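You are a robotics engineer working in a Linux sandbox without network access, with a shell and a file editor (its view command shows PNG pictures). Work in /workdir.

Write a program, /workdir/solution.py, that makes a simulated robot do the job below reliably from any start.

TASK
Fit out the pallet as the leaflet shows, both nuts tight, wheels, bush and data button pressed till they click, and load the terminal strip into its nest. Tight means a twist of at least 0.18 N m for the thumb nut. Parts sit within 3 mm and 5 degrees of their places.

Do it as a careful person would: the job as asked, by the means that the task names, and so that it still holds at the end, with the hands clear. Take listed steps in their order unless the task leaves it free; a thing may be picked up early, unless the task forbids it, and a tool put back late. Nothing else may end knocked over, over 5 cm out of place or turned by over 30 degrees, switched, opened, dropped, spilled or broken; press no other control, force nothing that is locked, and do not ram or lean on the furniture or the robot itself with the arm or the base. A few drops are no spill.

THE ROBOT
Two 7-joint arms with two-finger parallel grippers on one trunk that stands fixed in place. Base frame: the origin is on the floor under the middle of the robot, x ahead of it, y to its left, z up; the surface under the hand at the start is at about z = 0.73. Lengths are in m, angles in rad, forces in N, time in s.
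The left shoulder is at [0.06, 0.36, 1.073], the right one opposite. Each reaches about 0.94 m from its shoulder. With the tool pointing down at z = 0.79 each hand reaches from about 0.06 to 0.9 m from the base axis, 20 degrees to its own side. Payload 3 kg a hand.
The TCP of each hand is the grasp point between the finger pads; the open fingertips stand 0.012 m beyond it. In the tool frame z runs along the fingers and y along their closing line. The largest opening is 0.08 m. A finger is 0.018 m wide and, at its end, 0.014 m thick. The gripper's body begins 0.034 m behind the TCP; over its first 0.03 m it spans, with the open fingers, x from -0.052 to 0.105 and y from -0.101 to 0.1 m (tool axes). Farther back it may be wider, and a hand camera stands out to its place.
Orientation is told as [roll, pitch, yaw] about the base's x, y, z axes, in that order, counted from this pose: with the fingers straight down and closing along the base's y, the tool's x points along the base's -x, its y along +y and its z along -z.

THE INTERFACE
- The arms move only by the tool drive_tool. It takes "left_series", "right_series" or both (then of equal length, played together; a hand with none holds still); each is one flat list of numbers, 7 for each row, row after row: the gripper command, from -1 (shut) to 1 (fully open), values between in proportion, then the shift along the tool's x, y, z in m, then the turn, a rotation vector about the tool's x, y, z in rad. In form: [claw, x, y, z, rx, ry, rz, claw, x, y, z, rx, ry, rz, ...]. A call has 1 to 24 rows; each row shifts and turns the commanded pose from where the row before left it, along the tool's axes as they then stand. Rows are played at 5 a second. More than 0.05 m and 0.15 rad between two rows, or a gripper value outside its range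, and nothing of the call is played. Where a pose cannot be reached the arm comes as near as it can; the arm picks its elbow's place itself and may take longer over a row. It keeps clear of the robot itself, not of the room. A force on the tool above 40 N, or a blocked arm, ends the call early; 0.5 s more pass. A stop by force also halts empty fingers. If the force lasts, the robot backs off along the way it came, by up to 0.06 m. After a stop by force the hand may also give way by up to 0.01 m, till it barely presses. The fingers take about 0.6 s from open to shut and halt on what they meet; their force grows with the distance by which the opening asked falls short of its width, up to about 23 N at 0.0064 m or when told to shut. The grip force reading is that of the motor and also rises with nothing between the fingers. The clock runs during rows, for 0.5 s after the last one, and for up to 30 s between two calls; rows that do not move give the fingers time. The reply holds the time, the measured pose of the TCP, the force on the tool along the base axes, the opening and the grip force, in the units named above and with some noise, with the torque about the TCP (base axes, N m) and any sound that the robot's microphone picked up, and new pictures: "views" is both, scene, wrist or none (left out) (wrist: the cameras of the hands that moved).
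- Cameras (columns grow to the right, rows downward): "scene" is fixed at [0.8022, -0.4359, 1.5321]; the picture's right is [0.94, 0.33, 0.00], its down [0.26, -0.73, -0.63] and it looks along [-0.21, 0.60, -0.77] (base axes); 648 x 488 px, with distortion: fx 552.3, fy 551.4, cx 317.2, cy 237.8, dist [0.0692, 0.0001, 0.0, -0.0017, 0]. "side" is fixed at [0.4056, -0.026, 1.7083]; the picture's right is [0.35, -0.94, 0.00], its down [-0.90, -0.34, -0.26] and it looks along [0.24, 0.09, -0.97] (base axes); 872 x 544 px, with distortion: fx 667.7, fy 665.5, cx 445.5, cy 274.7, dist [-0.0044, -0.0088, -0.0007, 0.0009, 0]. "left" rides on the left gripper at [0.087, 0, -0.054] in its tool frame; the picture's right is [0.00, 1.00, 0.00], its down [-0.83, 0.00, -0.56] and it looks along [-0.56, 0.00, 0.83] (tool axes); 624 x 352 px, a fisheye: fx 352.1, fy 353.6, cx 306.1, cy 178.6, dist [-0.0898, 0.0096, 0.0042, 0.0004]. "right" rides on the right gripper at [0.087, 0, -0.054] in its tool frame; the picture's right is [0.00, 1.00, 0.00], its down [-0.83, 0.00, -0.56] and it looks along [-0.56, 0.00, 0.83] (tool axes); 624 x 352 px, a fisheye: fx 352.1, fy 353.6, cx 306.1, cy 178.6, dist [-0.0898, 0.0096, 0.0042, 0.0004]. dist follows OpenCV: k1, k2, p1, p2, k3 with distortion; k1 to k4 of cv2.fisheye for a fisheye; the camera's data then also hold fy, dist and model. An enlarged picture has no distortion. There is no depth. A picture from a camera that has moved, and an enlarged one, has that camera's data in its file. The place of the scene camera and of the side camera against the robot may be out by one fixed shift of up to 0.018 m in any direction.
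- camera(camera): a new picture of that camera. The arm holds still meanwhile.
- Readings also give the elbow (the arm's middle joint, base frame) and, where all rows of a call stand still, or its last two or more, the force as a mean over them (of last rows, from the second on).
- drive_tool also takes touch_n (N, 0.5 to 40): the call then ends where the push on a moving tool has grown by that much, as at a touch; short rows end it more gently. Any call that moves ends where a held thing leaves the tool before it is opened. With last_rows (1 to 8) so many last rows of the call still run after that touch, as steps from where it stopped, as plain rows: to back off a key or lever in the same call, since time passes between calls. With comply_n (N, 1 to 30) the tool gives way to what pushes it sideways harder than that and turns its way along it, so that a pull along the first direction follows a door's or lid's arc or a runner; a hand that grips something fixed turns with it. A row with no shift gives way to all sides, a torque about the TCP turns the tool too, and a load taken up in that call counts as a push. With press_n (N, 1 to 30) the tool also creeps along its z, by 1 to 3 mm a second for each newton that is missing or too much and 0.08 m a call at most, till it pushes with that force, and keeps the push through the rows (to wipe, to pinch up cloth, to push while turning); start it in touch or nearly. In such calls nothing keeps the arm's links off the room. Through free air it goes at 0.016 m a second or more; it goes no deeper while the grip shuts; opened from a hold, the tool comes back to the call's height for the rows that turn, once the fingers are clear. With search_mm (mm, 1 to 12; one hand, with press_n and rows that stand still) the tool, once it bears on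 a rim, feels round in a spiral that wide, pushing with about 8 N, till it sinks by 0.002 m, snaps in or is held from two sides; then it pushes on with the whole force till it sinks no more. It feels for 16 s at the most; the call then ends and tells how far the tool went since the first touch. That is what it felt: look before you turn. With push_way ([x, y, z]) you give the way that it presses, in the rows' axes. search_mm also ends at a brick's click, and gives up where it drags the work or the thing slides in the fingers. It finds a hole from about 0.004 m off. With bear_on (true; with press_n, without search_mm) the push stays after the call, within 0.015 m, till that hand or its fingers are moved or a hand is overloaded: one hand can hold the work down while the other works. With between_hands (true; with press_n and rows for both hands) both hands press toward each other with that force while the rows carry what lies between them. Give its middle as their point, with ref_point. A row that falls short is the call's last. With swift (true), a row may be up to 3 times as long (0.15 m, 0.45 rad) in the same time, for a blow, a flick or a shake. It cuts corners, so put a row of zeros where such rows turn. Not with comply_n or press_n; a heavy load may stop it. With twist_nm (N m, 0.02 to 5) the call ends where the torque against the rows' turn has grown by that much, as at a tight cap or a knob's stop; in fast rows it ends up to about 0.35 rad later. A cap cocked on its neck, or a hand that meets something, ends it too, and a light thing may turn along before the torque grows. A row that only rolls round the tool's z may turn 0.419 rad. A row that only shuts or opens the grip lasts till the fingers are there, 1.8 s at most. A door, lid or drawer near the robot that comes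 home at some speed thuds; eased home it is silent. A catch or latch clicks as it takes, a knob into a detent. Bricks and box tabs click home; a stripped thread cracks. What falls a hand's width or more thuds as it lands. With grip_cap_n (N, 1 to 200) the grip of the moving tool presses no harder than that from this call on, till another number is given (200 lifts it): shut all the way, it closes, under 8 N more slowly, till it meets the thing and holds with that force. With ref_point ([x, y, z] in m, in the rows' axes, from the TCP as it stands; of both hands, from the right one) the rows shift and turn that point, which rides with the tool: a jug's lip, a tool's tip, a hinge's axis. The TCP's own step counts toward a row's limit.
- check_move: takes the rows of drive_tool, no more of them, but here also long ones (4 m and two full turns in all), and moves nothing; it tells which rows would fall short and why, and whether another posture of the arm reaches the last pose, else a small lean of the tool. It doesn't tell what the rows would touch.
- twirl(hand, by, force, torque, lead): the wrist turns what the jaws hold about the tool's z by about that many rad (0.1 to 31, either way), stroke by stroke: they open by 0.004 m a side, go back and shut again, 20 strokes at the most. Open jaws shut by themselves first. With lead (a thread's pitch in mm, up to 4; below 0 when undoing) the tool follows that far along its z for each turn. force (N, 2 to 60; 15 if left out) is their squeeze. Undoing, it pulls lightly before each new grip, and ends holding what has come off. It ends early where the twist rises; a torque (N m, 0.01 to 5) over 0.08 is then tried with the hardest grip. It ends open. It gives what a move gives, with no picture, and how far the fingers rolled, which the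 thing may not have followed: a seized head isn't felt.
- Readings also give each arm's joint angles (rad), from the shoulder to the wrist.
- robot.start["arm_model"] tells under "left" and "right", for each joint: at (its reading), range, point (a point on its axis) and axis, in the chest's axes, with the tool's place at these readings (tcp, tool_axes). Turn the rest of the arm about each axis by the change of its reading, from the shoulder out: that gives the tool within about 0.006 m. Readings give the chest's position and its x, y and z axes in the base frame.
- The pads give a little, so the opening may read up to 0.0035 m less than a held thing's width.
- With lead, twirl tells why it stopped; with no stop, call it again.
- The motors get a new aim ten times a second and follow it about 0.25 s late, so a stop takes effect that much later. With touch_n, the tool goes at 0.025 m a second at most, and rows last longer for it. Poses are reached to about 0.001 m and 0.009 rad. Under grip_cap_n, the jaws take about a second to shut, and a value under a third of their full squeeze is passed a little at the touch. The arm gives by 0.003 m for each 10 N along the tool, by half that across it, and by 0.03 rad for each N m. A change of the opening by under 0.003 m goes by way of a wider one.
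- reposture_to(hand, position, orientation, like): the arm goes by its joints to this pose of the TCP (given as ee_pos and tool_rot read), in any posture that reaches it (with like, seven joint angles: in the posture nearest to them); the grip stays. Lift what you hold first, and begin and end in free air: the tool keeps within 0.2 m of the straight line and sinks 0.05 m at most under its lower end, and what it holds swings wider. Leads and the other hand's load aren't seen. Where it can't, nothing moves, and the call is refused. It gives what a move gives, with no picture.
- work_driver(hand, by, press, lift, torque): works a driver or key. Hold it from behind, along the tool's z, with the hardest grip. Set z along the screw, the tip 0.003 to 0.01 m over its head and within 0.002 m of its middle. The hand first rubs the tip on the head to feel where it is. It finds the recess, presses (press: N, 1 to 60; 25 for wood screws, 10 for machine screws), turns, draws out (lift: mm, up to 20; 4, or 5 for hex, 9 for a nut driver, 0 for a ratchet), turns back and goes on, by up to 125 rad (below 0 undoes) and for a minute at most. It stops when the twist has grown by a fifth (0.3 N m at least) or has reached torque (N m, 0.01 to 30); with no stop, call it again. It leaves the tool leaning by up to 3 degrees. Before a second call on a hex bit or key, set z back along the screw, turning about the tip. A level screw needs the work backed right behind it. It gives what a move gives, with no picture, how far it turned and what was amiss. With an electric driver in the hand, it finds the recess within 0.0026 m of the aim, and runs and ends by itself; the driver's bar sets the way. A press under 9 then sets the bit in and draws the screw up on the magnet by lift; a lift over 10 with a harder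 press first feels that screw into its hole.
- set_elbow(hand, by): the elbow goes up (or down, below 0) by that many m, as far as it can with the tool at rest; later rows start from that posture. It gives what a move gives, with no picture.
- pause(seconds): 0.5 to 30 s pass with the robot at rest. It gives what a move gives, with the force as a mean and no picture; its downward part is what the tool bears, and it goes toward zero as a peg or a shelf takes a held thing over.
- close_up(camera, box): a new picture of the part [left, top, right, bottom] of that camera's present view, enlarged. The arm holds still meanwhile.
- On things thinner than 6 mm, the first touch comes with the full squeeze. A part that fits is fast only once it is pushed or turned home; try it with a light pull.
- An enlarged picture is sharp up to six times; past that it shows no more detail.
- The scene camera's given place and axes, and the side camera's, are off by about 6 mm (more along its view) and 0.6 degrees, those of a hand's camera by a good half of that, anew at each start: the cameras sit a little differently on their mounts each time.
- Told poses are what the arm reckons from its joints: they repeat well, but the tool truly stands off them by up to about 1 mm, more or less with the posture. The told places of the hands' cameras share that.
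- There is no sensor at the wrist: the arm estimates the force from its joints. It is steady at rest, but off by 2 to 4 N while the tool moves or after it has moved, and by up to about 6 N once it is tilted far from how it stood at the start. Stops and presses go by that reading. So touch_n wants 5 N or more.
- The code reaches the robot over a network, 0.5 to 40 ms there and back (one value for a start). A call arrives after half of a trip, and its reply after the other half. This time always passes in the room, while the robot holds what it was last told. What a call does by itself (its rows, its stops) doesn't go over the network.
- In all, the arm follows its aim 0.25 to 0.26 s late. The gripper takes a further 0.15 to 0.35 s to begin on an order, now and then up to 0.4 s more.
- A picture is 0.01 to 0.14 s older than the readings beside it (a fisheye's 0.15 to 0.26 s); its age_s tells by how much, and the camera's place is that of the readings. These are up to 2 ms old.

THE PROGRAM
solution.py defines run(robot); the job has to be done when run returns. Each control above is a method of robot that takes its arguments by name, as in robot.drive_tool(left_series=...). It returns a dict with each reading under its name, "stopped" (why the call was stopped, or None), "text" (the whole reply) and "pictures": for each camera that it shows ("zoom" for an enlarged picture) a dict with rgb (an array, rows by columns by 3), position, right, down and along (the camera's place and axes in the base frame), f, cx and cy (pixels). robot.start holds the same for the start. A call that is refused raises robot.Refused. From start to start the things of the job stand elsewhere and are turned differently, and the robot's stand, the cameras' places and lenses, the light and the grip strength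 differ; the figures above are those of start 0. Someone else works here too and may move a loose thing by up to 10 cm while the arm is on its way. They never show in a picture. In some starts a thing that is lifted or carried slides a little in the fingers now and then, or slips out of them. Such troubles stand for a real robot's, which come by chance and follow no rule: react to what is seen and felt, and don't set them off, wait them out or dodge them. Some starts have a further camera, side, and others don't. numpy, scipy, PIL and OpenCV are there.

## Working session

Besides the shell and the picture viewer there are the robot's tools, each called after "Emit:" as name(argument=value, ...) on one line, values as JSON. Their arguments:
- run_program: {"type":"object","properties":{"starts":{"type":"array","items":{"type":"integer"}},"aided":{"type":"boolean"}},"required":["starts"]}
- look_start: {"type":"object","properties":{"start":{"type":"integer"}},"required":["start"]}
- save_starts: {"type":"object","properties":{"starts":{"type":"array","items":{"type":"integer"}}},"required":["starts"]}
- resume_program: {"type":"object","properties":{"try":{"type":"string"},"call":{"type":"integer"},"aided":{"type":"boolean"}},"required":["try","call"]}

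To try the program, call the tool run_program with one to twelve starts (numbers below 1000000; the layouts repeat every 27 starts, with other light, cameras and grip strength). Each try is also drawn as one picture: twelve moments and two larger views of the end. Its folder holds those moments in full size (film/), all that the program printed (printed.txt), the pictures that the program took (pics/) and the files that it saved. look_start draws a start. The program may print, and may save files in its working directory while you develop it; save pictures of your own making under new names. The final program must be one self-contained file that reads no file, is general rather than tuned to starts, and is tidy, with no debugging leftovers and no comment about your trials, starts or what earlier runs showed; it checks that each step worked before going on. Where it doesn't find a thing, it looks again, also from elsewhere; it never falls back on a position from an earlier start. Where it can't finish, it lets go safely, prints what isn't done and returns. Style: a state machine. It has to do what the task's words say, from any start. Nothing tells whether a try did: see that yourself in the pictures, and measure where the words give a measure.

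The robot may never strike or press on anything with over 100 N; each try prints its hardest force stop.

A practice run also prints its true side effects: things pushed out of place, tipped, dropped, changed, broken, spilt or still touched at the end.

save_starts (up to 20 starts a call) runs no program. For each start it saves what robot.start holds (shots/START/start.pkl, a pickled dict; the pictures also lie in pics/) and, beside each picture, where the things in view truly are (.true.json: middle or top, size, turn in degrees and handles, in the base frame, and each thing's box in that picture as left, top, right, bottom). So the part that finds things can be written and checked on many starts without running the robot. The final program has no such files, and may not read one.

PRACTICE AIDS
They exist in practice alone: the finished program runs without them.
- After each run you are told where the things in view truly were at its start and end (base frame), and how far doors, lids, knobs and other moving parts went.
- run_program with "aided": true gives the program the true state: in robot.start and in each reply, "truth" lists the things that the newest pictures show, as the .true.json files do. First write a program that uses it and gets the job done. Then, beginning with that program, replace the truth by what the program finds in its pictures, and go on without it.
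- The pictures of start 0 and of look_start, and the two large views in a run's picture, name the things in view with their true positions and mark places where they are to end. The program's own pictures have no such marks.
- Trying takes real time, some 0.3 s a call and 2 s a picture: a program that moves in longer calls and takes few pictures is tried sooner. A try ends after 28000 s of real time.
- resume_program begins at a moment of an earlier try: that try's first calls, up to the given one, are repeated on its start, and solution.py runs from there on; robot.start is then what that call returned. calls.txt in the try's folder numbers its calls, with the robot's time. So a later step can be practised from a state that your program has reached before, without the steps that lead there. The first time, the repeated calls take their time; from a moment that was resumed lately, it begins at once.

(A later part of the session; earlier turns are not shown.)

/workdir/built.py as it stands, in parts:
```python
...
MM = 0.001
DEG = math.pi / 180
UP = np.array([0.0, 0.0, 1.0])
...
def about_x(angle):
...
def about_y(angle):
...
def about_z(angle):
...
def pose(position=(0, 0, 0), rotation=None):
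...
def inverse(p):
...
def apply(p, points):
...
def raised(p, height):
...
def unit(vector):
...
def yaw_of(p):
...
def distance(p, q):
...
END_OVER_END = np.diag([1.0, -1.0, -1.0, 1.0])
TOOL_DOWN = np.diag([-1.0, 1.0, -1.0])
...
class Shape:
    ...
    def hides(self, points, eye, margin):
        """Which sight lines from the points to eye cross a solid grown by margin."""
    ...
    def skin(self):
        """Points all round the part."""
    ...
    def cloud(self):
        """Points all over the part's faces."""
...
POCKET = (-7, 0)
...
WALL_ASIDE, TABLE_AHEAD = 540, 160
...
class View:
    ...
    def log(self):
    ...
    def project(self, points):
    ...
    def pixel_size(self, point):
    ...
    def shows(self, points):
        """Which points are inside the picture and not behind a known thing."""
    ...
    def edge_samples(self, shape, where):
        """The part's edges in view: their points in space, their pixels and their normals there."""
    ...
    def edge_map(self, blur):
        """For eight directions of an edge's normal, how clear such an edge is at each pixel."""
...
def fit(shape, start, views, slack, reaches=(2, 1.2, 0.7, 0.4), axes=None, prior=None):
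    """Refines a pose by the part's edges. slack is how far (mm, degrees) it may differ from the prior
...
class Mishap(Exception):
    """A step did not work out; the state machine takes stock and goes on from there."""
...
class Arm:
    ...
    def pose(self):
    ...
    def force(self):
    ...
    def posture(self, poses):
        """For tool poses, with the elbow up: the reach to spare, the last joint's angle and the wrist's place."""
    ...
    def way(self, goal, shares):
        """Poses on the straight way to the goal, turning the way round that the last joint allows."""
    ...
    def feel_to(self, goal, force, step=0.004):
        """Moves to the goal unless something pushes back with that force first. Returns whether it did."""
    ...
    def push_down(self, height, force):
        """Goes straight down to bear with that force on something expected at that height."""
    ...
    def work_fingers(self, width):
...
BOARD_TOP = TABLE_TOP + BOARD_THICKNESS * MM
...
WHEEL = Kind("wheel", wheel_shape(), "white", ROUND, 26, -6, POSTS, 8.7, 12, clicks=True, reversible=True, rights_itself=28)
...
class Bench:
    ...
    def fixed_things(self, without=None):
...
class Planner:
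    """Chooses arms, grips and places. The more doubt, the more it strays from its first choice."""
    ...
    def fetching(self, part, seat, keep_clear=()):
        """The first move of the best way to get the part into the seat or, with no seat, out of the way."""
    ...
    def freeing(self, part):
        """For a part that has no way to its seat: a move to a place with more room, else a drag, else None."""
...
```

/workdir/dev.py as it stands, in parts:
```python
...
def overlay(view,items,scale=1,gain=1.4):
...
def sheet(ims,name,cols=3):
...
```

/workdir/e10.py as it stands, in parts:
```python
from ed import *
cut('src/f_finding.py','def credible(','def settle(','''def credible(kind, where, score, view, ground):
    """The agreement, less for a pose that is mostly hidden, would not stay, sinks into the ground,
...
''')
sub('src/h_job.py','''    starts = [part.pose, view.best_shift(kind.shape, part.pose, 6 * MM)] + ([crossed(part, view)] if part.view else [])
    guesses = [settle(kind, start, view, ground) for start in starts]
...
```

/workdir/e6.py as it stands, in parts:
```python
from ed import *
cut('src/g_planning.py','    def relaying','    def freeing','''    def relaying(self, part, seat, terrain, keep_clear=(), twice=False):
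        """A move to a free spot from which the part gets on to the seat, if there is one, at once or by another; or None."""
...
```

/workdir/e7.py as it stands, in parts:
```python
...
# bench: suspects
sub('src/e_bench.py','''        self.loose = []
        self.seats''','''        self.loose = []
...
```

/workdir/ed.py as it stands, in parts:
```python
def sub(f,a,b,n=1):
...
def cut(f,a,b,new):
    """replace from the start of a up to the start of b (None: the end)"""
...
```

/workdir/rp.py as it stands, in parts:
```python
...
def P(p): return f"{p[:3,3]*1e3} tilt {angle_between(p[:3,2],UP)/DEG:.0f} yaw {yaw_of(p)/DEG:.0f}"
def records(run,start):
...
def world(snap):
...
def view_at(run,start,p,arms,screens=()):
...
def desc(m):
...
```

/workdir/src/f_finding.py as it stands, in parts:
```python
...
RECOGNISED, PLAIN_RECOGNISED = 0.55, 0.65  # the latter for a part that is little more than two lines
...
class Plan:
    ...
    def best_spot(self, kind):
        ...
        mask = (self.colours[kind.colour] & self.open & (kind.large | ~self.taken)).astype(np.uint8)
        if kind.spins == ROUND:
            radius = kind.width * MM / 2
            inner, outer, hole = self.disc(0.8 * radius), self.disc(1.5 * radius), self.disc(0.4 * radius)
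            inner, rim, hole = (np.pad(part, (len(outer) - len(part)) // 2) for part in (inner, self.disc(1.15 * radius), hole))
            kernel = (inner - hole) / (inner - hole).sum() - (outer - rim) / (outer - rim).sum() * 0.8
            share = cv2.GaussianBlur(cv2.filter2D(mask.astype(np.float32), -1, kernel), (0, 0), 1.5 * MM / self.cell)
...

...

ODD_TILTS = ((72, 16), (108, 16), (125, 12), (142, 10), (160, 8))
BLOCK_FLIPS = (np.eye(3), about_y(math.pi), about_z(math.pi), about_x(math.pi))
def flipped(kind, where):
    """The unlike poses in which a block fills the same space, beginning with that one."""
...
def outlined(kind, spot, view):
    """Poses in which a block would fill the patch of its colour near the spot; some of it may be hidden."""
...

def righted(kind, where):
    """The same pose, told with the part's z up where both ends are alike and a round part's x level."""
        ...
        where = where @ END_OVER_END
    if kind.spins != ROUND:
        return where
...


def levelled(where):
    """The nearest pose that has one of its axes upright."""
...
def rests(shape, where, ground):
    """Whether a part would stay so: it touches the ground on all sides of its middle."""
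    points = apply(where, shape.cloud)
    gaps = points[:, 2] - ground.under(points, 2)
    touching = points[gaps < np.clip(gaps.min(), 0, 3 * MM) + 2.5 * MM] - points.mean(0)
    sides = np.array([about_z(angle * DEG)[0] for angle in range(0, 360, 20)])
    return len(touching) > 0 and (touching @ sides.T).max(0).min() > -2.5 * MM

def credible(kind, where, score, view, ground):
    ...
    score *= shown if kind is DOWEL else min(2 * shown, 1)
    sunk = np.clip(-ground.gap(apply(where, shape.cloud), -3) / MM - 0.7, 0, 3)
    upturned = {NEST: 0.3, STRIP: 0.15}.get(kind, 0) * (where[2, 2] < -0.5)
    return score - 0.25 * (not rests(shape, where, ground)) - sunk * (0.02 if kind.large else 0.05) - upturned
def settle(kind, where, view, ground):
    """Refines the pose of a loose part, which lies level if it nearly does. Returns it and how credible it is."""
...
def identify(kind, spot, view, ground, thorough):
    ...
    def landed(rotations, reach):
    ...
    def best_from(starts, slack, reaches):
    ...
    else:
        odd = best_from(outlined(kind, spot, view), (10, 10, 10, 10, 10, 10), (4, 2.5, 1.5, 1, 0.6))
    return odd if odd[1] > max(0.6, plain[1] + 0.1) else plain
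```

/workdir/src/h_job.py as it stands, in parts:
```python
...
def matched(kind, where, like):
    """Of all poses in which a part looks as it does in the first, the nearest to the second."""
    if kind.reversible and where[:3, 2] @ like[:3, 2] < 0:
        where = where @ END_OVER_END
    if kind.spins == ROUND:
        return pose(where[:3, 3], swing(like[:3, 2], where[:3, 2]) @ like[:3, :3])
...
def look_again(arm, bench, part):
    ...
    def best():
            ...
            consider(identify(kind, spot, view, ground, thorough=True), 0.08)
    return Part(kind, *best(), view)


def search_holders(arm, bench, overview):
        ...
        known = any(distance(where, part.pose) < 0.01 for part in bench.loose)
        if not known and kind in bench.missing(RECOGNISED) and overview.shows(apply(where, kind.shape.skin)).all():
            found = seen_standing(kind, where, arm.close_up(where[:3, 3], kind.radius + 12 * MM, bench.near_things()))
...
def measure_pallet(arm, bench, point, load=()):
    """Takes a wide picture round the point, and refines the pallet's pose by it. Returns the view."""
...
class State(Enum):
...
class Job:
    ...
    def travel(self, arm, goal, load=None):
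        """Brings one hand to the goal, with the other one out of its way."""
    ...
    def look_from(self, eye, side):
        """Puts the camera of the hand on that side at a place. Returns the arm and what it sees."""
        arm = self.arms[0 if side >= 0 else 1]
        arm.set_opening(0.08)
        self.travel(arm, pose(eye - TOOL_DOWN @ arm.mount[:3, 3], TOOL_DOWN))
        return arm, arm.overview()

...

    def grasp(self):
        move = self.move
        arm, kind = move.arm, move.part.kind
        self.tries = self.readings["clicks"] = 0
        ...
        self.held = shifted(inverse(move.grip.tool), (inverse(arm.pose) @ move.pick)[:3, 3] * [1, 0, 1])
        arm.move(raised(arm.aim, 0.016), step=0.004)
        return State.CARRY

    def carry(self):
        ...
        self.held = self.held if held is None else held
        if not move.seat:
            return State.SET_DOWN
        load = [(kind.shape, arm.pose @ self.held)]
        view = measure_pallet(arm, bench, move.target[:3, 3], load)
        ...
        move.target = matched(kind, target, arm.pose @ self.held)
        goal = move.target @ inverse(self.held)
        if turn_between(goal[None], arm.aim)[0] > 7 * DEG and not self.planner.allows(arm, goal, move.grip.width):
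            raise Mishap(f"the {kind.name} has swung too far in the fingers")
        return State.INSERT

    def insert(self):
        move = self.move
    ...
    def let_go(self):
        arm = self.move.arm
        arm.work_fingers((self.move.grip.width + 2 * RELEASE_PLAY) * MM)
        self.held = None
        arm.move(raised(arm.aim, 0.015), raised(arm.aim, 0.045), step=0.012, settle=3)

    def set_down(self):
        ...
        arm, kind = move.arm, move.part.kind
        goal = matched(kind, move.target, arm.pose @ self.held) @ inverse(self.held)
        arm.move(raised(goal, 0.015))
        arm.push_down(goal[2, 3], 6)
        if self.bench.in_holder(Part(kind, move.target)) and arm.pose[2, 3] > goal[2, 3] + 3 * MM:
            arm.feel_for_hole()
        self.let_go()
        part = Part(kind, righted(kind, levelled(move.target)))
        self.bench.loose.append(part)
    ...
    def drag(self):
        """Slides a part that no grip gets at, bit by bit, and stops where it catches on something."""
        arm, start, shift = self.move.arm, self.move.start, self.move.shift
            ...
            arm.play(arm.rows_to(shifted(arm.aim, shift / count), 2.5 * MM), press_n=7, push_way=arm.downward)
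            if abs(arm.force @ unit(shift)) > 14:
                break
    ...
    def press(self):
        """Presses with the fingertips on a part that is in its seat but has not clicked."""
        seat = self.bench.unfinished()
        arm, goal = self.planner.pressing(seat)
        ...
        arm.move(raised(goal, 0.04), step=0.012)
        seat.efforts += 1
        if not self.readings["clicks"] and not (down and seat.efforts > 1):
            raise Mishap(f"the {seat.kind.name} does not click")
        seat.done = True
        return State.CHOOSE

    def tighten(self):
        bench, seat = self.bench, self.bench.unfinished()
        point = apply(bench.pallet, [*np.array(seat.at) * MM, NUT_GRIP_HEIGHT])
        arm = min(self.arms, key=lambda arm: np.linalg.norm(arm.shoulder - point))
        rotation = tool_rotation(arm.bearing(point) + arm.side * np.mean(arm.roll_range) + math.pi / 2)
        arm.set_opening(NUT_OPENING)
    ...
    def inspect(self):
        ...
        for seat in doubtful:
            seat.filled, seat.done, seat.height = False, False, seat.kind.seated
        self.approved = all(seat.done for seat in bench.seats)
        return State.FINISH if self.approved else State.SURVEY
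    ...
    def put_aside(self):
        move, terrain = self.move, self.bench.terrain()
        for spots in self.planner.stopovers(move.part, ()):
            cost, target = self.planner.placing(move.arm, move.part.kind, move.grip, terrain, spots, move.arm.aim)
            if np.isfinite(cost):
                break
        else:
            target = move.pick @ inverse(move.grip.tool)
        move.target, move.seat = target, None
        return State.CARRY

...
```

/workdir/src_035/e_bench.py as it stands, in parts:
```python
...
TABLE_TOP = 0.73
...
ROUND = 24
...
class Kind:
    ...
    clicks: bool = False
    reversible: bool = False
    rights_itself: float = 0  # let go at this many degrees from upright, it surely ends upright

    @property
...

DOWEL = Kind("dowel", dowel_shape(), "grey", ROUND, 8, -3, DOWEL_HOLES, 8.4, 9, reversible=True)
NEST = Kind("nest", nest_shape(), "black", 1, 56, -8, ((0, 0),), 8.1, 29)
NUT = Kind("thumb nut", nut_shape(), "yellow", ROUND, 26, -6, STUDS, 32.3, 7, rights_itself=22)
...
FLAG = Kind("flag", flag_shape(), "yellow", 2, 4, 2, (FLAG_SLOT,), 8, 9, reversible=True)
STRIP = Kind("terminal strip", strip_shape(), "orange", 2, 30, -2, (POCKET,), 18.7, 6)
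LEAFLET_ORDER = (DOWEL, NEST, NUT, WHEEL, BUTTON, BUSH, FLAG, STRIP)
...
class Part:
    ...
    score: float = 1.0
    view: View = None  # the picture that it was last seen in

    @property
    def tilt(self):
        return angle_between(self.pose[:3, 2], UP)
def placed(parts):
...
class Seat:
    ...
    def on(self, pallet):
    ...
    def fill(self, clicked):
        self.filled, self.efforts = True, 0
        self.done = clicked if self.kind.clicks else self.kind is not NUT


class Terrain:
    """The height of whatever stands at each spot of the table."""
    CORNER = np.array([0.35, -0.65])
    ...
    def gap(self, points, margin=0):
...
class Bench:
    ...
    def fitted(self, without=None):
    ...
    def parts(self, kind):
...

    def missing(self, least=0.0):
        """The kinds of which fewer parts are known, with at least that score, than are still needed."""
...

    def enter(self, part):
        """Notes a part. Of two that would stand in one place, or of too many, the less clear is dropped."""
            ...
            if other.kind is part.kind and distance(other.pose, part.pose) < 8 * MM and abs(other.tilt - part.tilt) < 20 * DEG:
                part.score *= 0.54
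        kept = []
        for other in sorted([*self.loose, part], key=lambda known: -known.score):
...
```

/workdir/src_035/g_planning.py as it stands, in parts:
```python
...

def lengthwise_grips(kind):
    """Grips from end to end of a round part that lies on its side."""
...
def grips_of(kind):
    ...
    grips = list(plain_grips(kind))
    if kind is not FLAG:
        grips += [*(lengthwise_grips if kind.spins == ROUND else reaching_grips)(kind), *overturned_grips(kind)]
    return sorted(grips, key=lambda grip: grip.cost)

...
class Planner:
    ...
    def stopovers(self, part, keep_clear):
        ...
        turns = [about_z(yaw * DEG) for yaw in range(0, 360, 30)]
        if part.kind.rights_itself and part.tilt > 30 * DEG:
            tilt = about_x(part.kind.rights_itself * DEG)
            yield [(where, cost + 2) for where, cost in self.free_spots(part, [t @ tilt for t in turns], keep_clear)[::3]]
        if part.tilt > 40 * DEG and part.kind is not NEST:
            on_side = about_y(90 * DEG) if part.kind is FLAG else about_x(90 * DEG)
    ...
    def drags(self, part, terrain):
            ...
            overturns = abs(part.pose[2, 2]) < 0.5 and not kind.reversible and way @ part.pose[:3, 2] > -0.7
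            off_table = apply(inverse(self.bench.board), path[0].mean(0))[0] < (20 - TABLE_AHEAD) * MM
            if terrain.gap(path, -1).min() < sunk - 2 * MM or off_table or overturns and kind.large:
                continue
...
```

View /workdir/v/m2.png

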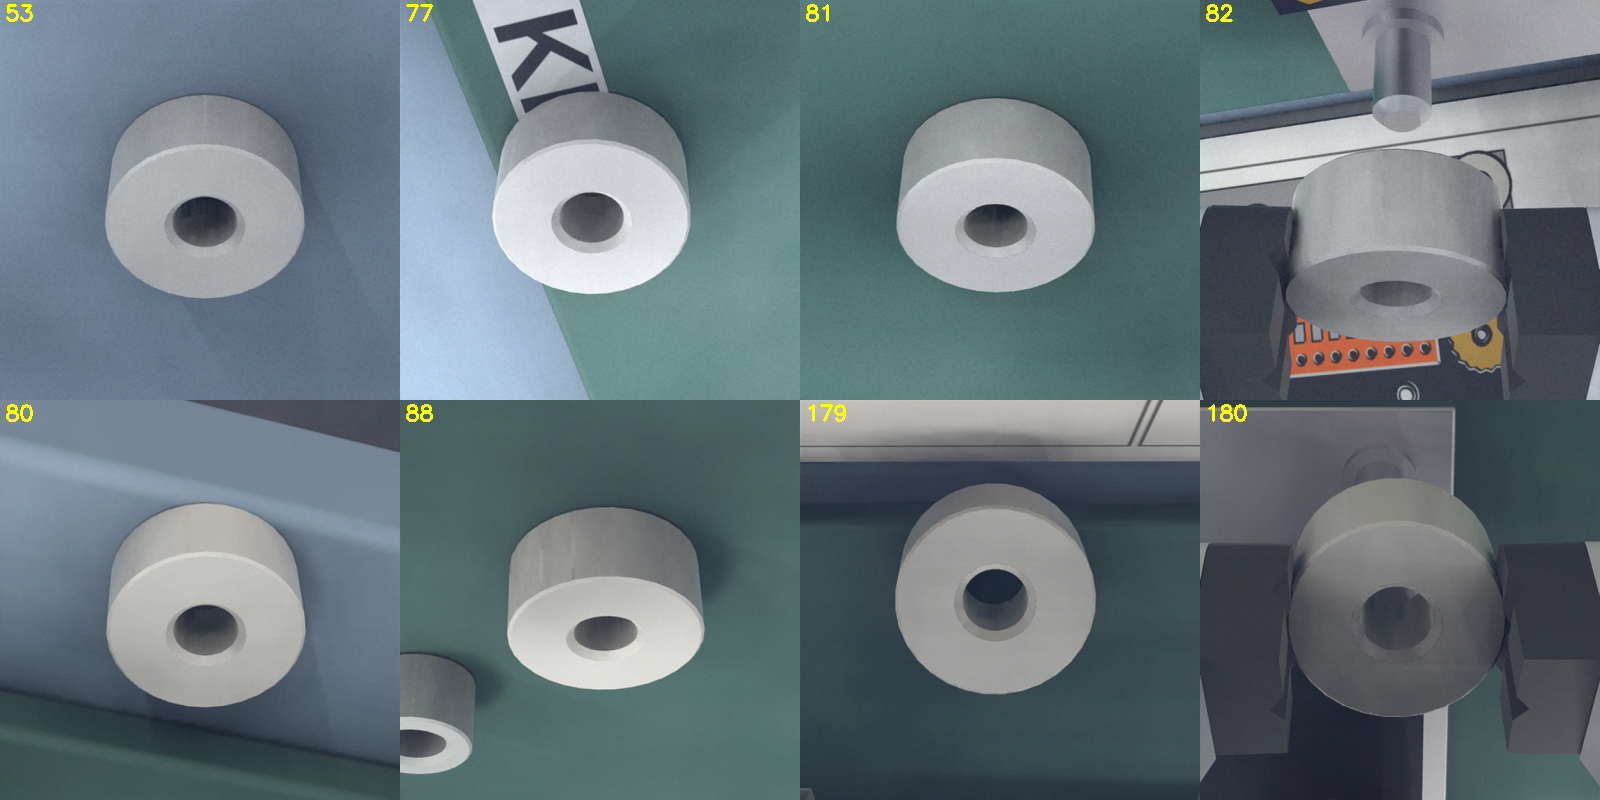

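```bash
cd /workdir && cp -r src src_035b && cat > e1.py <<'E'
from ed import *
# --- wheel: looks alike both ways, snaps one way
sub('src/e_bench.py','''    reversible: bool = False
    rights_itself: float = 0  # let go at this many degrees from upright, it surely ends upright
''','''    ends_alike: bool = False
    rights_itself: float = 0  # let go at this many degrees from upright, it surely ends upright

    @property
    def reversible(self):
        """Whether it fits either way up; a snap takes only one way."""
        return self.ends_alike and not self.clicks
''')
sub('src/e_bench.py','reversible=True','ends_alike=True',0)
sub('src/e_bench.py','((0, 0),), 8.1, 29)','((0, 0),), 8.1, 29, rights_itself=20)')
sub('src/e_bench.py','(POCKET,), 18.7, 6)','(POCKET,), 18.7, 6, rights_itself=25)')
sub('src/e_bench.py','''    view: View = None  # the picture that it was last seen in
''','''    view: View = None      # the picture that it was last seen in
    suspect: bool = False  # seen as it was when that led nowhere
    seat: "Seat" = None    # where it sits without having clicked
''')
cut('src/e_bench.py','    def missing(self, least=0.0):','    def enter(self','''    def missing(self, or_suspect=False):
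        """The kinds of which fewer parts are known than are still needed."""
        return [kind for kind in LEAFLET_ORDER
                if sum(not (or_suspect and part.suspect) for part in self.parts(kind)) < len(self.open_seats(kind))]

''')
sub('src/e_bench.py','                part.score *= 0.54\n','                part.score, part.suspect = min(part.score - 0.15, 0.8), True\n')
sub('src/h_job.py','missing(RECOGNISED)','missing(or_suspect=True)',0)
cut('src/f_finding.py','def righted(kind, where):','    if kind.spins != ROUND:','''def facing(kind, where, way):
    """The same pose, told with the part's z along that way if both its ends look alike."""
    return where @ END_OVER_END if kind.ends_alike and where[:3, 2] @ way < 0 else where


def righted(kind, where, way=UP):
    """The same pose, told facing that way and with a round part's x level."""
    where = facing(kind, where, way)
''')
sub('src/h_job.py','''    if kind.reversible and where[:3, 2] @ like[:3, 2] < 0:
        where = where @ END_OVER_END
''','''    where = facing(kind, where, like[:3, 2])
''')
sub('src/h_job.py','''    return Part(kind, *best(), view)
''','''    where, score = best()
    return Part(kind, righted(kind, where, part.pose[:3, 2]), score, view)
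''')
sub('src/h_job.py','righted(kind, levelled(move.target)))','righted(kind, levelled(move.target), move.target[:3, 2]))')
cut('src/h_job.py','''        seat.efforts += 1
        if not self.readings["clicks"] and not (down''','    def tighten','''        seat.efforts += 1
        if down and seat.kind.ends_alike and not self.readings["clicks"]:
            seat.clear()
            self.bench.loose.append(Part(seat.kind, seat.on(self.bench.pallet) @ END_OVER_END, seat=seat))
        elif self.readings["clicks"] or down and seat.efforts > 1:
            seat.done = True
        else:
            raise Mishap(f"the {seat.kind.name} does not click")
        return State.CHOOSE

''')
sub('src/h_job.py','''        """Presses with the fingertips on a part that is in its seat but has not clicked."""''',
 '''        """Presses with the fingertips on a part that is in its seat but has not clicked.
        A wheel that is right down and still does not click is taken to be upside down."""''')
sub('src/h_job.py','            seat.filled, seat.done, seat.height = False, False, seat.kind.seated\n','            seat.clear()\n')
sub('src/e_bench.py','''        self.done = clicked if self.kind.clicks else self.kind is not NUT
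''','''        self.done = clicked if self.kind.clicks else self.kind is not NUT

    def clear(self):
        self.filled, self.done, self.height = False, False, self.kind.seated
''')
sub('src/h_job.py','''        arm.move(raised(arm.aim, 0.016), step=0.004)
        return State.CARRY
''','''        if move.part.seat and arm.feel_to(raised(arm.aim, 0.006), 9):
            move.part.seat.fill(clicked=True)
            self.let_go()
            return State.CHOOSE
        arm.move(raised(arm.aim, 0.016), step=0.004)
        return State.CARRY
''')
sub('src/h_job.py','''    def grasp(self):
''','''    def grasp(self):
        """Takes the part up. One that sits in a seat is tried with a light pull first, and left there if it is fast."""
''')
# --- unload before letting go
sub('src/h_job.py','''        arm = self.move.arm
        arm.work_fingers((self.move.grip''','''        arm = self.move.arm
        if distance(arm.aim, arm.pose) > 2 * MM:
            arm.move(arm.pose)
        arm.work_fingers((self.move.grip''')
# --- stations within reach
sub('src/h_job.py','''        self.travel(arm, pose(eye - TOOL_DOWN @ arm.mount[:3, 3], TOOL_DOWN))
''','''        goals = np.array([pose(eye - TOOL_DOWN @ arm.mount[:3, 3] - [back, 0, 0], TOOL_DOWN) for back in np.arange(0, 0.1, 0.01)])
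        self.travel(arm, goals[np.argmax(arm.posture(goals)[0] > LEAST_SPARE_REACH)])
''')
sub('src/h_job.py','"""Puts the camera of the hand on that side at a place. Returns','"""Puts the camera of the hand on that side at a place, or as far as it gets. Returns')
# --- carry / set down
cut('src/h_job.py','''        if not move.seat:
            return State.SET_DOWN
''','    def insert(self)','''        move.target = matched(kind, self.measure_seat() if move.seat else move.target, arm.pose @ self.held)
        goal = move.target @ inverse(self.held)
        if turn_between(goal[None], arm.aim)[0] > 7 * DEG and not self.planner.allows(arm, goal, move.grip.width):
            raise Mishap(f"the {kind.name} has swung too far in the fingers")
        return State.INSERT if move.seat else State.SET_DOWN

    def measure_seat(self):
        """Where the held part has to go, by a look past it at the pallet or, for the strip, at the nest."""
        move, bench = self.move, self.bench
        load = [(move.part.kind.shape, move.arm.pose @ self.held)]
        view = measure_pallet(move.arm, bench, move.target[:3, 3], load)
        if move.part.kind is not STRIP:
            return move.seat.on(bench.pallet)
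        seat = next(seat for seat in bench.seats if seat.kind is NEST)
        view.screens = view.screens[:1] + load + placed(bench.fitted(seat))
        nest, _ = fit(NEST.shape, seat.on(bench.pallet), [view], (0.7, 0.7, 0.2, 0.1, 0.1, 0.7), (1.2, 0.8, 0.5, 0.4))
        return nest @ inverse(seat.on(bench.pallet)) @ move.seat.on(bench.pallet)

''')
sub('src/h_job.py','''        goal = matched(kind, move.target, arm.pose @ self.held) @ inverse(self.held)
        arm.move(raised(goal, 0.015))
        arm.push_down(goal[2, 3], 6)
''','''        goal = move.target @ inverse(self.held)
        arm.move(raised(goal, 0.015))
        arm.push_down(goal[2, 3] - (0 if move.grip.firm else 6 * MM), 6)
''')
cut('src/h_job.py','''        move, terrain = self.move, self.bench.terrain()
        for spots in''','        move.target, move.seat = target, None','''        move, terrain = self.move, self.bench.terrain()
        move.grip = Grip(inverse(self.held), move.grip.width, firm=False)
        for spots in self.planner.stopovers(move.part, ()):
            cost, target = self.planner.placing(move.arm, move.part.kind, move.grip, terrain, spots, move.arm.aim)
            if np.isfinite(cost):
                break
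        else:
            target = move.pick @ self.held
''')
# --- drag
sub('src/h_job.py','if abs(arm.force @ unit(shift)) > 14:','if abs(arm.force @ unit(shift)) > 14 or arm.force[2] < 3:')
sub('src/h_job.py','bit by bit, and stops where it catches on something.','bit by bit, till it catches on something or the fingertips lose it.')
sub('src/g_planning.py','''            off_table = apply(inverse(self.bench.board), path[0].mean(0))[0] < (20 - TABLE_AHEAD) * MM
''','''            rolled_to = path[0].mean(0) + 0.25 * way * (kind.spins == ROUND)
            off_table = apply(inverse(self.bench.board), rolled_to)[0] < (20 - TABLE_AHEAD) * MM
''')
# --- grips on a leaning block
sub('src/g_planning.py','''def lengthwise_grips(kind):''','''def slanting_grips(kind):
    """Grips from edge to opposite edge of the strip or the nest, for when it leans on something."""
    half_width, half_length, half_height = kind.shape.solids[0][2] / MM
    for sense, beyond, yaw, shift in itertools.product((-1, 1), (0, 12), (90, -90), (0, -0.3, 0.3)):
        roll = about_y(sense * (math.atan2(half_height, half_width) + beyond * DEG))
        across, _, along = np.abs([half_width, 0, -sense * half_height] @ roll)
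        tool = pose(rotation=roll) @ grip_pose((0, shift * half_length, 2.5 - along), yaw * DEG, 0)
        yield Grip(tool, 2 * across, 7 + beyond / 12 + 3 * abs(shift), firm=False)


def lengthwise_grips(kind):''')
sub('src/g_planning.py','''    if kind is not FLAG:
        grips += [*(lengthwise_grips if kind.spins == ROUND else reaching_grips)(kind), *overturned_grips(kind)]
''','''    if kind.spins == ROUND:
        grips += [*lengthwise_grips(kind), *overturned_grips(kind)]
    elif kind.large:
        grips += [*reaching_grips(kind), *slanting_grips(kind), *overturned_grips(kind)]
''')
sub('src/g_planning.py','''        if part.kind.rights_itself and part.tilt > 30 * DEG:
            tilt = about_x(part.kind.rights_itself * DEG)
            yield [(where, cost + 2) for where, cost in self.free_spots(part, [t @ tilt for t in turns], keep_clear)[::3]]
''','''        if part.kind.rights_itself and part.tilt > (15 if part.kind.large else 30) * DEG:
            tilts = [about_y(sense * part.kind.rights_itself * DEG) for sense in (1, -1)[:1 + (part.kind is NEST)]]
            spots = self.free_spots(part, [t @ tilt for t in turns for tilt in tilts], keep_clear)
            yield [(where, cost + 2) for where, cost in spots[::3]]
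''')
# --- credible: floating or under the table
sub('src/f_finding.py','''    sunk = np.clip(-ground.gap(apply(where, shape.cloud), -3) / MM - 0.7, 0, 3)
''','''    points = apply(where, shape.cloud)
    if ground.gap(points, 2) > 20 * MM or points[:, 2].min() < TABLE_TOP - 20 * MM:
        return 0.0
    sunk = np.clip(-ground.gap(points, -3) / MM - 0.7, 0, 3)
''')
sub('src/f_finding.py','''    else:
        odd = best_from(outlined(kind, spot, view), (10, 10, 10, 10, 10, 10), (4, 2.5, 1.5, 1, 0.6))
''','''    else:
        odd = best_from(outlined(kind, spot, view), (10,) * 6, (4, 2.5, 1.5, 1, 0.6))
    if kind.large and thorough and odd[1] < 0.75:
        rough = best_from(landed(leaning(yaw_of(spot)), 20), (10,) * 6, (4, 2.5, 1.5, 1, 0.6))[0]
        odd = max([odd, *(settle(kind, start, view, ground) for start in flipped(kind, rough))], key=lambda guess: guess[1])
''')
sub('src/f_finding.py','''ODD_TILTS = (''','''def leaning(heading):
    """The ways that a block leans on something with one long side up."""
    return [about_z(heading + yaw * DEG) @ about_x(pitch * DEG) @ about_y(roll * DEG)
            for yaw, pitch, roll in itertools.product((-10, 0, 10), (-10, 0, 10), (-50, -38, -25, 25, 38, 50))]


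ODD_TILTS = (''')
E
python e1.py && python mk.py && OMP_NUM_THREADS=1 python t29.py 035 327 44 61 63 65 100 149 168 192
```

```text
44 old [776.1 123.8 768.2] tilt 4 yaw 24 0.26 new [776.  113.3 779.3] tilt 39 yaw 24 0.80 15s [[0.777, 0.114, 0.782]]
61 old [756.  103.6 809.6] tilt 90 yaw 108 0.18 new [756.  103.6 809.6] tilt 90 yaw 108 0.18 10s [[0.777, 0.114, 0.782]]
63 old [750.5  89.8 800.6] tilt 90 yaw -69 0.26 new [765.3 107.6 789.1] tilt 46 yaw 3 0.70 10s [[0.777, 0.114, 0.782]]
65 old [777.2 114.4 781. ] tilt 39 yaw 24 0.73 new [777.2 114.4 781. ] tilt 39 yaw 24 0.73 10s [[0.777, 0.114, 0.782]]
100 old [679.7  28.9 876.9] tilt 38 yaw 115 0.61 new [774.4 114.  782.1] tilt 39 yaw 24 0.96 13s [[0.777, 0.114, 0.782]]
149 old [766.  130.4 773.9] tilt 19 yaw -164 0.34 new [772.4 122.3 779.5] tilt 37 yaw 14 0.83 15s [[0.774, 0.123, 0.782]]
168 old [846.9 182.8 573.1] tilt 102 yaw -162 0.61 new [773.  169.5 759.9] tilt 0 yaw -91 0.16 9s [[0.774, 0.123, 0.782]]
192 old [757.9 120.5 772.9] tilt 0 yaw -160 0.29 new [757.9 120.5 772.9] tilt 0 yaw -160 0.29 9s [[0.774, 0.123, 0.782]]
```

View /workdir/v/m.png

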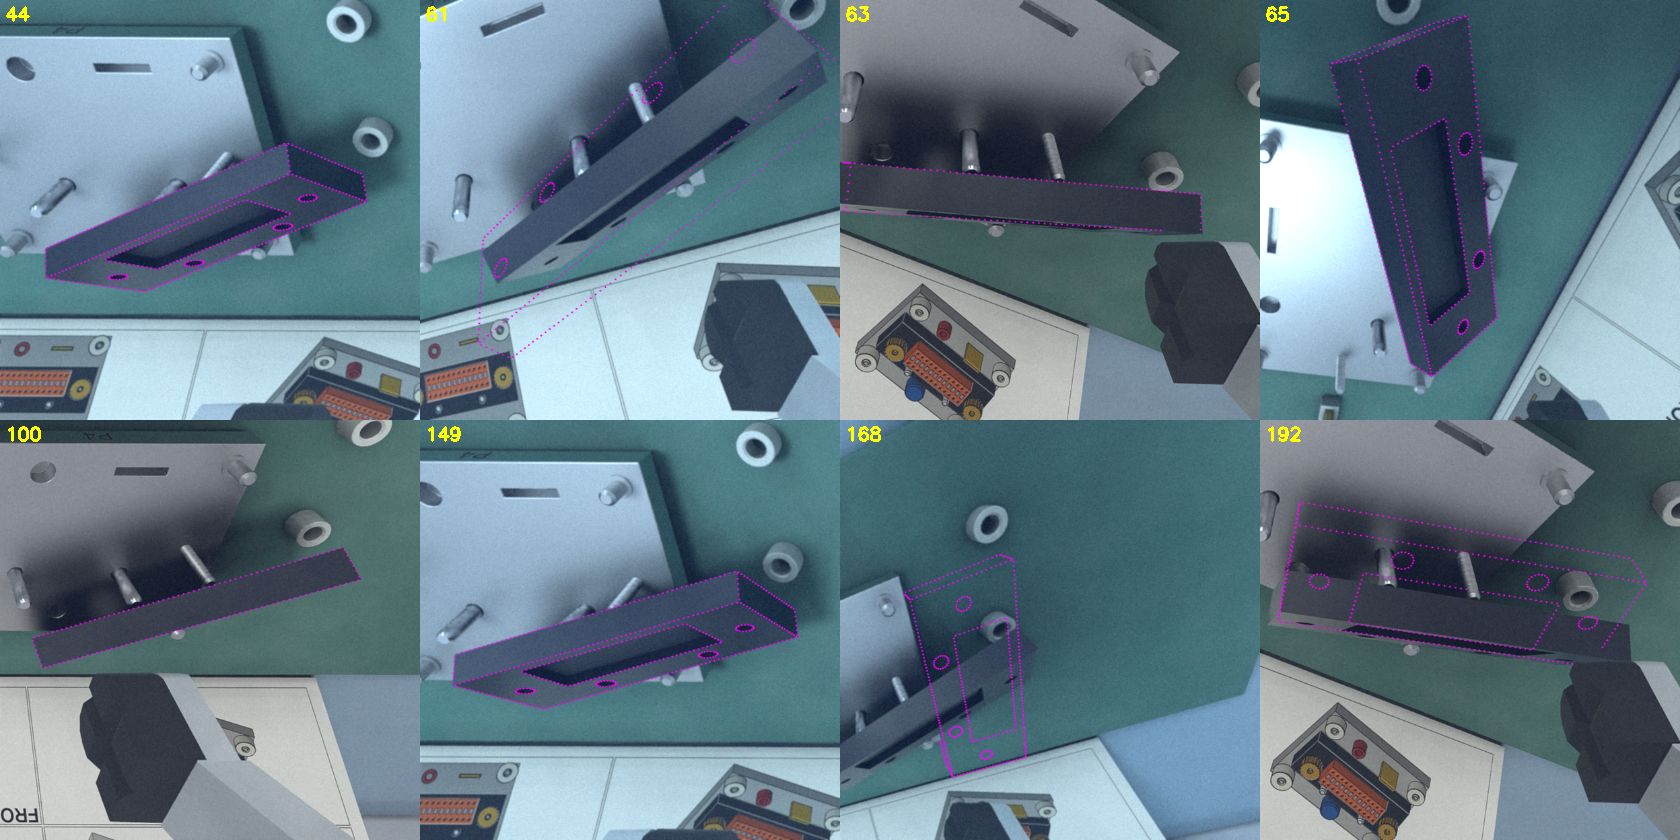

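```bash
cd /workdir && cat > t31.py <<'E'
from rp import *
R=records('035',327)
name,snap,args,res=[r for r in R if r[0]=='identify' and r[1]['pics']==65][0]
w=res[1][0][1]; arms,b=world(snap); b.loose=[p for p in b.loose if p.kind is not NEST]
for a in arms: a.aim=a.home
for roll in (0,-12,10):
  part=Part(NEST,w@pose(rotation=about_y(roll*DEG))); b.loose.append(part); pl=Planner(arms,b); seat=b.open_seats(NEST)[0]
  t=time.time(); m=pl.fetching(part,seat); print(P(part.pose),m and desc(m),m and f'play {m.play} slant {np.degrees(np.arcsin(m.pick[2,1])):.0f}',f'{time.time()-t:.0f}s')
  if not m: t=time.time(); m=pl.freeing(part); print(' freeing',m and (desc(m) if isinstance(m,Move) else ('drag',m.shift)),f'{time.time()-t:.0f}s')
  b.loose.remove(part)
# upside-down wheel on each post
R=records('035',322)
name,snap,args,res=[r for r in R if r[0]=='look_again' and r[1]['pics']==179][0]
for i in range(4):
  arms,b=world(snap); b.loose=[p for p in b.loose if p.kind is not WHEEL]; pl=Planner(arms,b)
  for a in arms: a.aim=a.home
  seats=[s for s in b.seats if s.kind is WHEEL]
  for s in seats: s.fill(True)
  seat=seats[i]; seat.clear(); part=Part(WHEEL,seat.on(b.pallet)@END_OVER_END); b.loose.append(part)
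  for step in range(5):
    t=time.time(); m=pl.fetching(part,seat) or pl.freeing(part); print(i,P(part.pose),m and desc(m),f'{time.time()-t:.0f}s')
    if not m or m.seat: break
    part.pose=righted(WHEEL,levelled(m.target),m.target[:3,2]); part.pose[2,3]=BOARD_TOP-(WHEEL.shape.skin@part.pose[:3,:3].T)[:,2].min()
E
OMP_NUM_THREADS=1 python t31.py
```

```text
[777.2 114.4 781. ] tilt 39 yaw 24 L->[ 662.6 -163.3  757.1] tilt 20 yaw 0 c24.8 w57 lean 11/8 play 5 slant -11 1s
[777.2 114.4 781. ] tilt 27 yaw 24 L->seat c8.4 w56 lean 33/20 play 5 slant -27 0s
[777.2 114.4 781. ] tilt 49 yaw 24 None None 3s
 freeing ('drag', array([-0. ,  0.1,  0. ])) 1sTraceback (most recent call last):
  File "/workdir/t31.py", line 13, in <module>
    name,snap,args,res=[r for r in R if r[0]=='look_again' and r[1]['pics']==179][0]
                       ~~~~~~~~~~~~~~~~~~~~~~~~~~~~~~~~~~~~~~~~~~~~~~~~~~~~~~~~~~^^^
IndexError: list index out of range
```

```bash
cd /workdir && sed -i "s/r\[1\]\['pics'\]==179/r[1]['pics']==178/; s/for roll in (0,-12,10)/for roll in ()/" t31.py && OMP_NUM_THREADS=1 python t31.py; grep -n "identify: wheel" runs/035_start326/log.txt | awk '$5>0.5' | cut -c1-120 | tail -32
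```

```text
0 [823.3 175.1 765.9] tilt 180 yaw -1 L->[643.5  52.2 745.9] tilt 180 yaw 89 c2.9 w26 lean 10/10 2s
0 [643.5  52.2 745.9] tilt 180 yaw 0 R->[643.5  52.2 753. ] tilt 90 yaw -120 c36.6 w26 lean 35/55 6s
0 [643.5  52.2 753. ] tilt 90 yaw 60 R->[643.5  52.2 751.2] tilt 28 yaw 60 c18.6 w26 lean 10/52 1s
0 [643.5  52.2 745.9] tilt 0 yaw 0 L->seat c1.7 w26 lean 10/10 0s
1 [820.1  37.1 766. ] tilt 180 yaw -1 L->[664.5  -3.8 745.9] tilt 180 yaw 74 c3.8 w26 lean 20/20 2s
1 [664.5  -3.8 745.9] tilt 180 yaw 0 L->[643.5 -31.8 753. ] tilt 90 yaw 90 c39.5 w26 lean 55/35 6s
1 [643.5 -31.8 753. ] tilt 90 yaw 90 R->[643.5  52.2 751.2] tilt 28 yaw -90 c17.6 w26 lean 30/32 1s
1 [643.5  52.2 745.9] tilt 0 yaw 0 L->seat c2.8 w26 lean 20/20 0s
2 [715.3 177.6 765.9] tilt 180 yaw -1 R->[643.5  52.2 753. ] tilt 90 yaw -0 c28.6 w26 lean 40/50 1s
2 [643.5  52.2 753. ] tilt 90 yaw 180 L->seat c10.1 w26 lean 30/60 0s
3 [712.1  39.6 765.9] tilt 180 yaw -1 R->[643.6 -87.8 753. ] tilt 90 yaw 30 c28.3 w26 lean 40/50 3s
3 [643.6 -87.8 753. ] tilt 90 yaw -150 R->seat c7.9 w26 lean 50/40 0s
82:  p42 identify: wheel 0.89 [856.5 357.4 735.7] tilt 0.0 yaw 0.0 from [850.3 356.1]
83:  p43 identify: wheel 0.96 [601.4 175.8 745.7] tilt 0.0 yaw 0.0 from [602.3 172.1]
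84:  p44 identify: wheel 0.98 [715.4 380.4 745.5] tilt 0.0 yaw 0.0 from [716.3 379.1]
140:  p81 identify: wheel 0.94 [631.9  39.2 745.6] tilt 0.0 yaw 0.0 from [632.7  34.4]
141:  p82 identify: wheel 0.96 [601.8 175.7 745.8] tilt 0.0 yaw 0.0 from [602.7 172.4]
142:  p83 identify: wheel 0.86 [857.1 357.5 735.8] tilt 0.0 yaw 0.0 from [850.7 356.4]
143:  p84 identify: wheel 0.98 [715.8 380.5 745.6] tilt 0.0 yaw 0.0 from [716.7 379.4]
248:  p113 identify: wheel 0.89 [856.7 357.7 735.9] tilt 0.0 yaw 0.0 from [850.2 356.4]
249:  p114 identify: wheel 0.96 [601.5 175.8 745.8] tilt 0.0 yaw 0.0 from [602.2 172.4]
250:  p115 identify: wheel 0.94 [631.5  39.5 745.6] tilt 0.0 yaw 0.0 from [632.2  34.4]
251:  p116 identify: wheel 0.98 [705.3 274.6 745.6] tilt 0.0 yaw 0.0 from [706.2 272.4]
366:  p174 identify: wheel 0.76 [580.9 312.8 753.6] tilt 72.8 yaw 89.5 from [582.2 313.4]
367:  p175 identify: wheel 0.67 [581.  341.4 753.6] tilt 72.4 yaw 89.7 from [583.2 361.4]
376:  p176 identify: wheel 0.80 [583.9 323.  750.1] tilt 84.6 yaw -90.0 from [580.9 312.8]
423:  p216 identify: wheel 0.79 [581.2 313.9 753.2] tilt 72.3 yaw 89.5 from [582.3 315.4]
424:  p217 identify: wheel 0.67 [581.2 341.8 753.6] tilt 72.3 yaw 89.7 from [583.3 362.4]
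436:  p218 identify: wheel 0.80 [583.9 323.  750.3] tilt 85.2 yaw -90.0 from [581.2 313.9]
464:  p237 identify: wheel 0.51 [579.2 330.1 753.7] tilt 59.0 yaw 87.0 from [584.2 346.4]
483:  p258 identify: wheel 0.77 [581.4 314.1 753.2] tilt 72.4 yaw 89.6 from [584.2 314.3]
492:  p259 identify: wheel 0.83 [583.7 322.8 750.3] tilt 83.2 yaw -90.0 from [581.4 314.1]
497:  p260 identify: wheel 0.55 [571.9 324.4 754.6] tilt 51.9 yaw 90.0 from [583.7 322.8]
503:  p261 identify: wheel 0.92 [581.5 323.6 750.5] tilt 85.7 yaw 90.0 from [571.9 324.4]
512:  p262 identify: wheel 0.72 [591.1 332.5 748.5] tilt 23.5 yaw -90.2 from [581.5 323.6]
559:  p301 identify: wheel 0.79 [580.7 330.7 753.5] tilt 74.6 yaw 89.9 from [583.1 340.3]
568:  p302 identify: wheel 0.83 [582.6 324.4 750.5] tilt 89.4 yaw 90.0 from [580.7 330.7]
576:  p303 identify: wheel 0.71 [592.4 323.3 748.9] tilt 24.5 yaw -91.3 from [582.6 324.4]
581:  p304 identify: wheel 0.62 [589.4 334.4 754.1] tilt 52.7 yaw -90.0 from [592.4 323.3]
628:  p341 identify: wheel 0.75 [581.1 313.5 753.3] tilt 72.6 yaw 89.8 from [583.4 313.3]
641:  p342 identify: wheel 0.83 [584.  323.1 750.3] tilt 83.4 yaw -90.0 from [581.1 313.5]
646:  p343 identify: wheel 0.54 [572.4 324.5 754.5] tilt 51.9 yaw 90.0 from [584.  323.1]
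651:  p344 identify: wheel 0.81 [580.1 323.7 750.7] tilt 75.5 yaw 90.0 from [572.4 324.5]
656:  p345 identify: wheel 0.85 [581.8 323.7 750.1] tilt 88.0 yaw 90.0 from [580.1 323.7]
```

```bash
cd /workdir && cat > t32.py <<'E'
from rp import *
def clutter(kind,where,view):
    shape=kind.shape; eye=apply(inverse(where),view.eye)
    pts=shape.cloud[~shape.hides(shape.cloud,eye,-0.15*MM)]
    pts=apply(where,pts); pts=pts[view.shows(pts)]
    px=view.project(pts); _,e,_=view.edge_samples(shape,where)
    if not len(e) or not len(px): return 0,0
    far=np.linalg.norm(px[:,None]-e[None],axis=2).min(1)>1.8*MM/view.pixel_size(where[:3,3])
    px=px[far].round().astype(int)
    if not len(px): return 0,0
    l=view.log[px[:,1],px[:,0]].mean(1)
    return (view.edge_map(2).max(0)[px[:,1],px[:,0]]>0.6).mean(), np.percentile(l,90)-np.percentile(l,10)
ims=[]
for run,s in [('035',k) for k in (320,321,322,323,324,325,326,329,331)]:
    R=records(run,s); out=[]
    for name,snap,args,res in R:
        if name!='identify' or args[0][1]!='wheel' or res[1][1][1]<.55: continue
        p=snap['pics']; w=res[1][0][1]; arms,b=world(snap); v=view_at(run,s,p,arms,b.fixed_things())
        true=min([np.linalg.norm(np.array(t['centre'])-w[:3,3]) for t in snap['truth'] if 'wheel' in t['name']]+[1])<.008
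        c,d=clutter(WHEEL,w,v); out.append((true,c,d,p,res[1][1][1]))
        if s==326 and p in (174,176,261,262): ims.append(cv2.resize(dev.overlay(v,[(WHEEL.shape,w)]),(400,400)))
    T=[o for o in out if o[0]]; F=[o for o in out if not o[0]]
    print(s,len(T),'true max',sorted((round(float(o[1]),2),o[3]) for o in T)[-3:],'| false',' '.join(f'{o[1]:.2f}' for o in F))
dev.sheet(ims,'v/m.png',4)
E
OMP_NUM_THREADS=1 python t32.py
```

```text
320 20 true max [(0.08, 116), (0.1, 45), (0.2, 127)] | false 
321 12 true max [(0.05, 88), (0.06, 14), (0.06, 58)] | false 
322 13 true max [(0.09, 19), (0.24, 48), (0.32, 112)] | false 
323 7 true max [(0.04, 58), (0.05, 16), (0.13, 60)] | false 
324 14 true max [(0.06, 39), (0.06, 67), (0.07, 124)] | false 
325 12 true max [(0.28, 19), (0.28, 43), (0.29, 71)] | false 
326 16 true max [(0.23, 41), (0.24, 17), (0.24, 115)] | false 0.81 0.86 0.30 0.84 0.88 0.28 0.78 0.28 0.28 0.09 0.85 0.19 0.06 0.42 0.85 0.29 0.31 0.28
329 13 true max [(0.12, 119), (0.31, 49), (0.34, 70)] | false 
331 12 true max [(0.07, 40), (0.07, 69), (0.1, 70)] | false 
```

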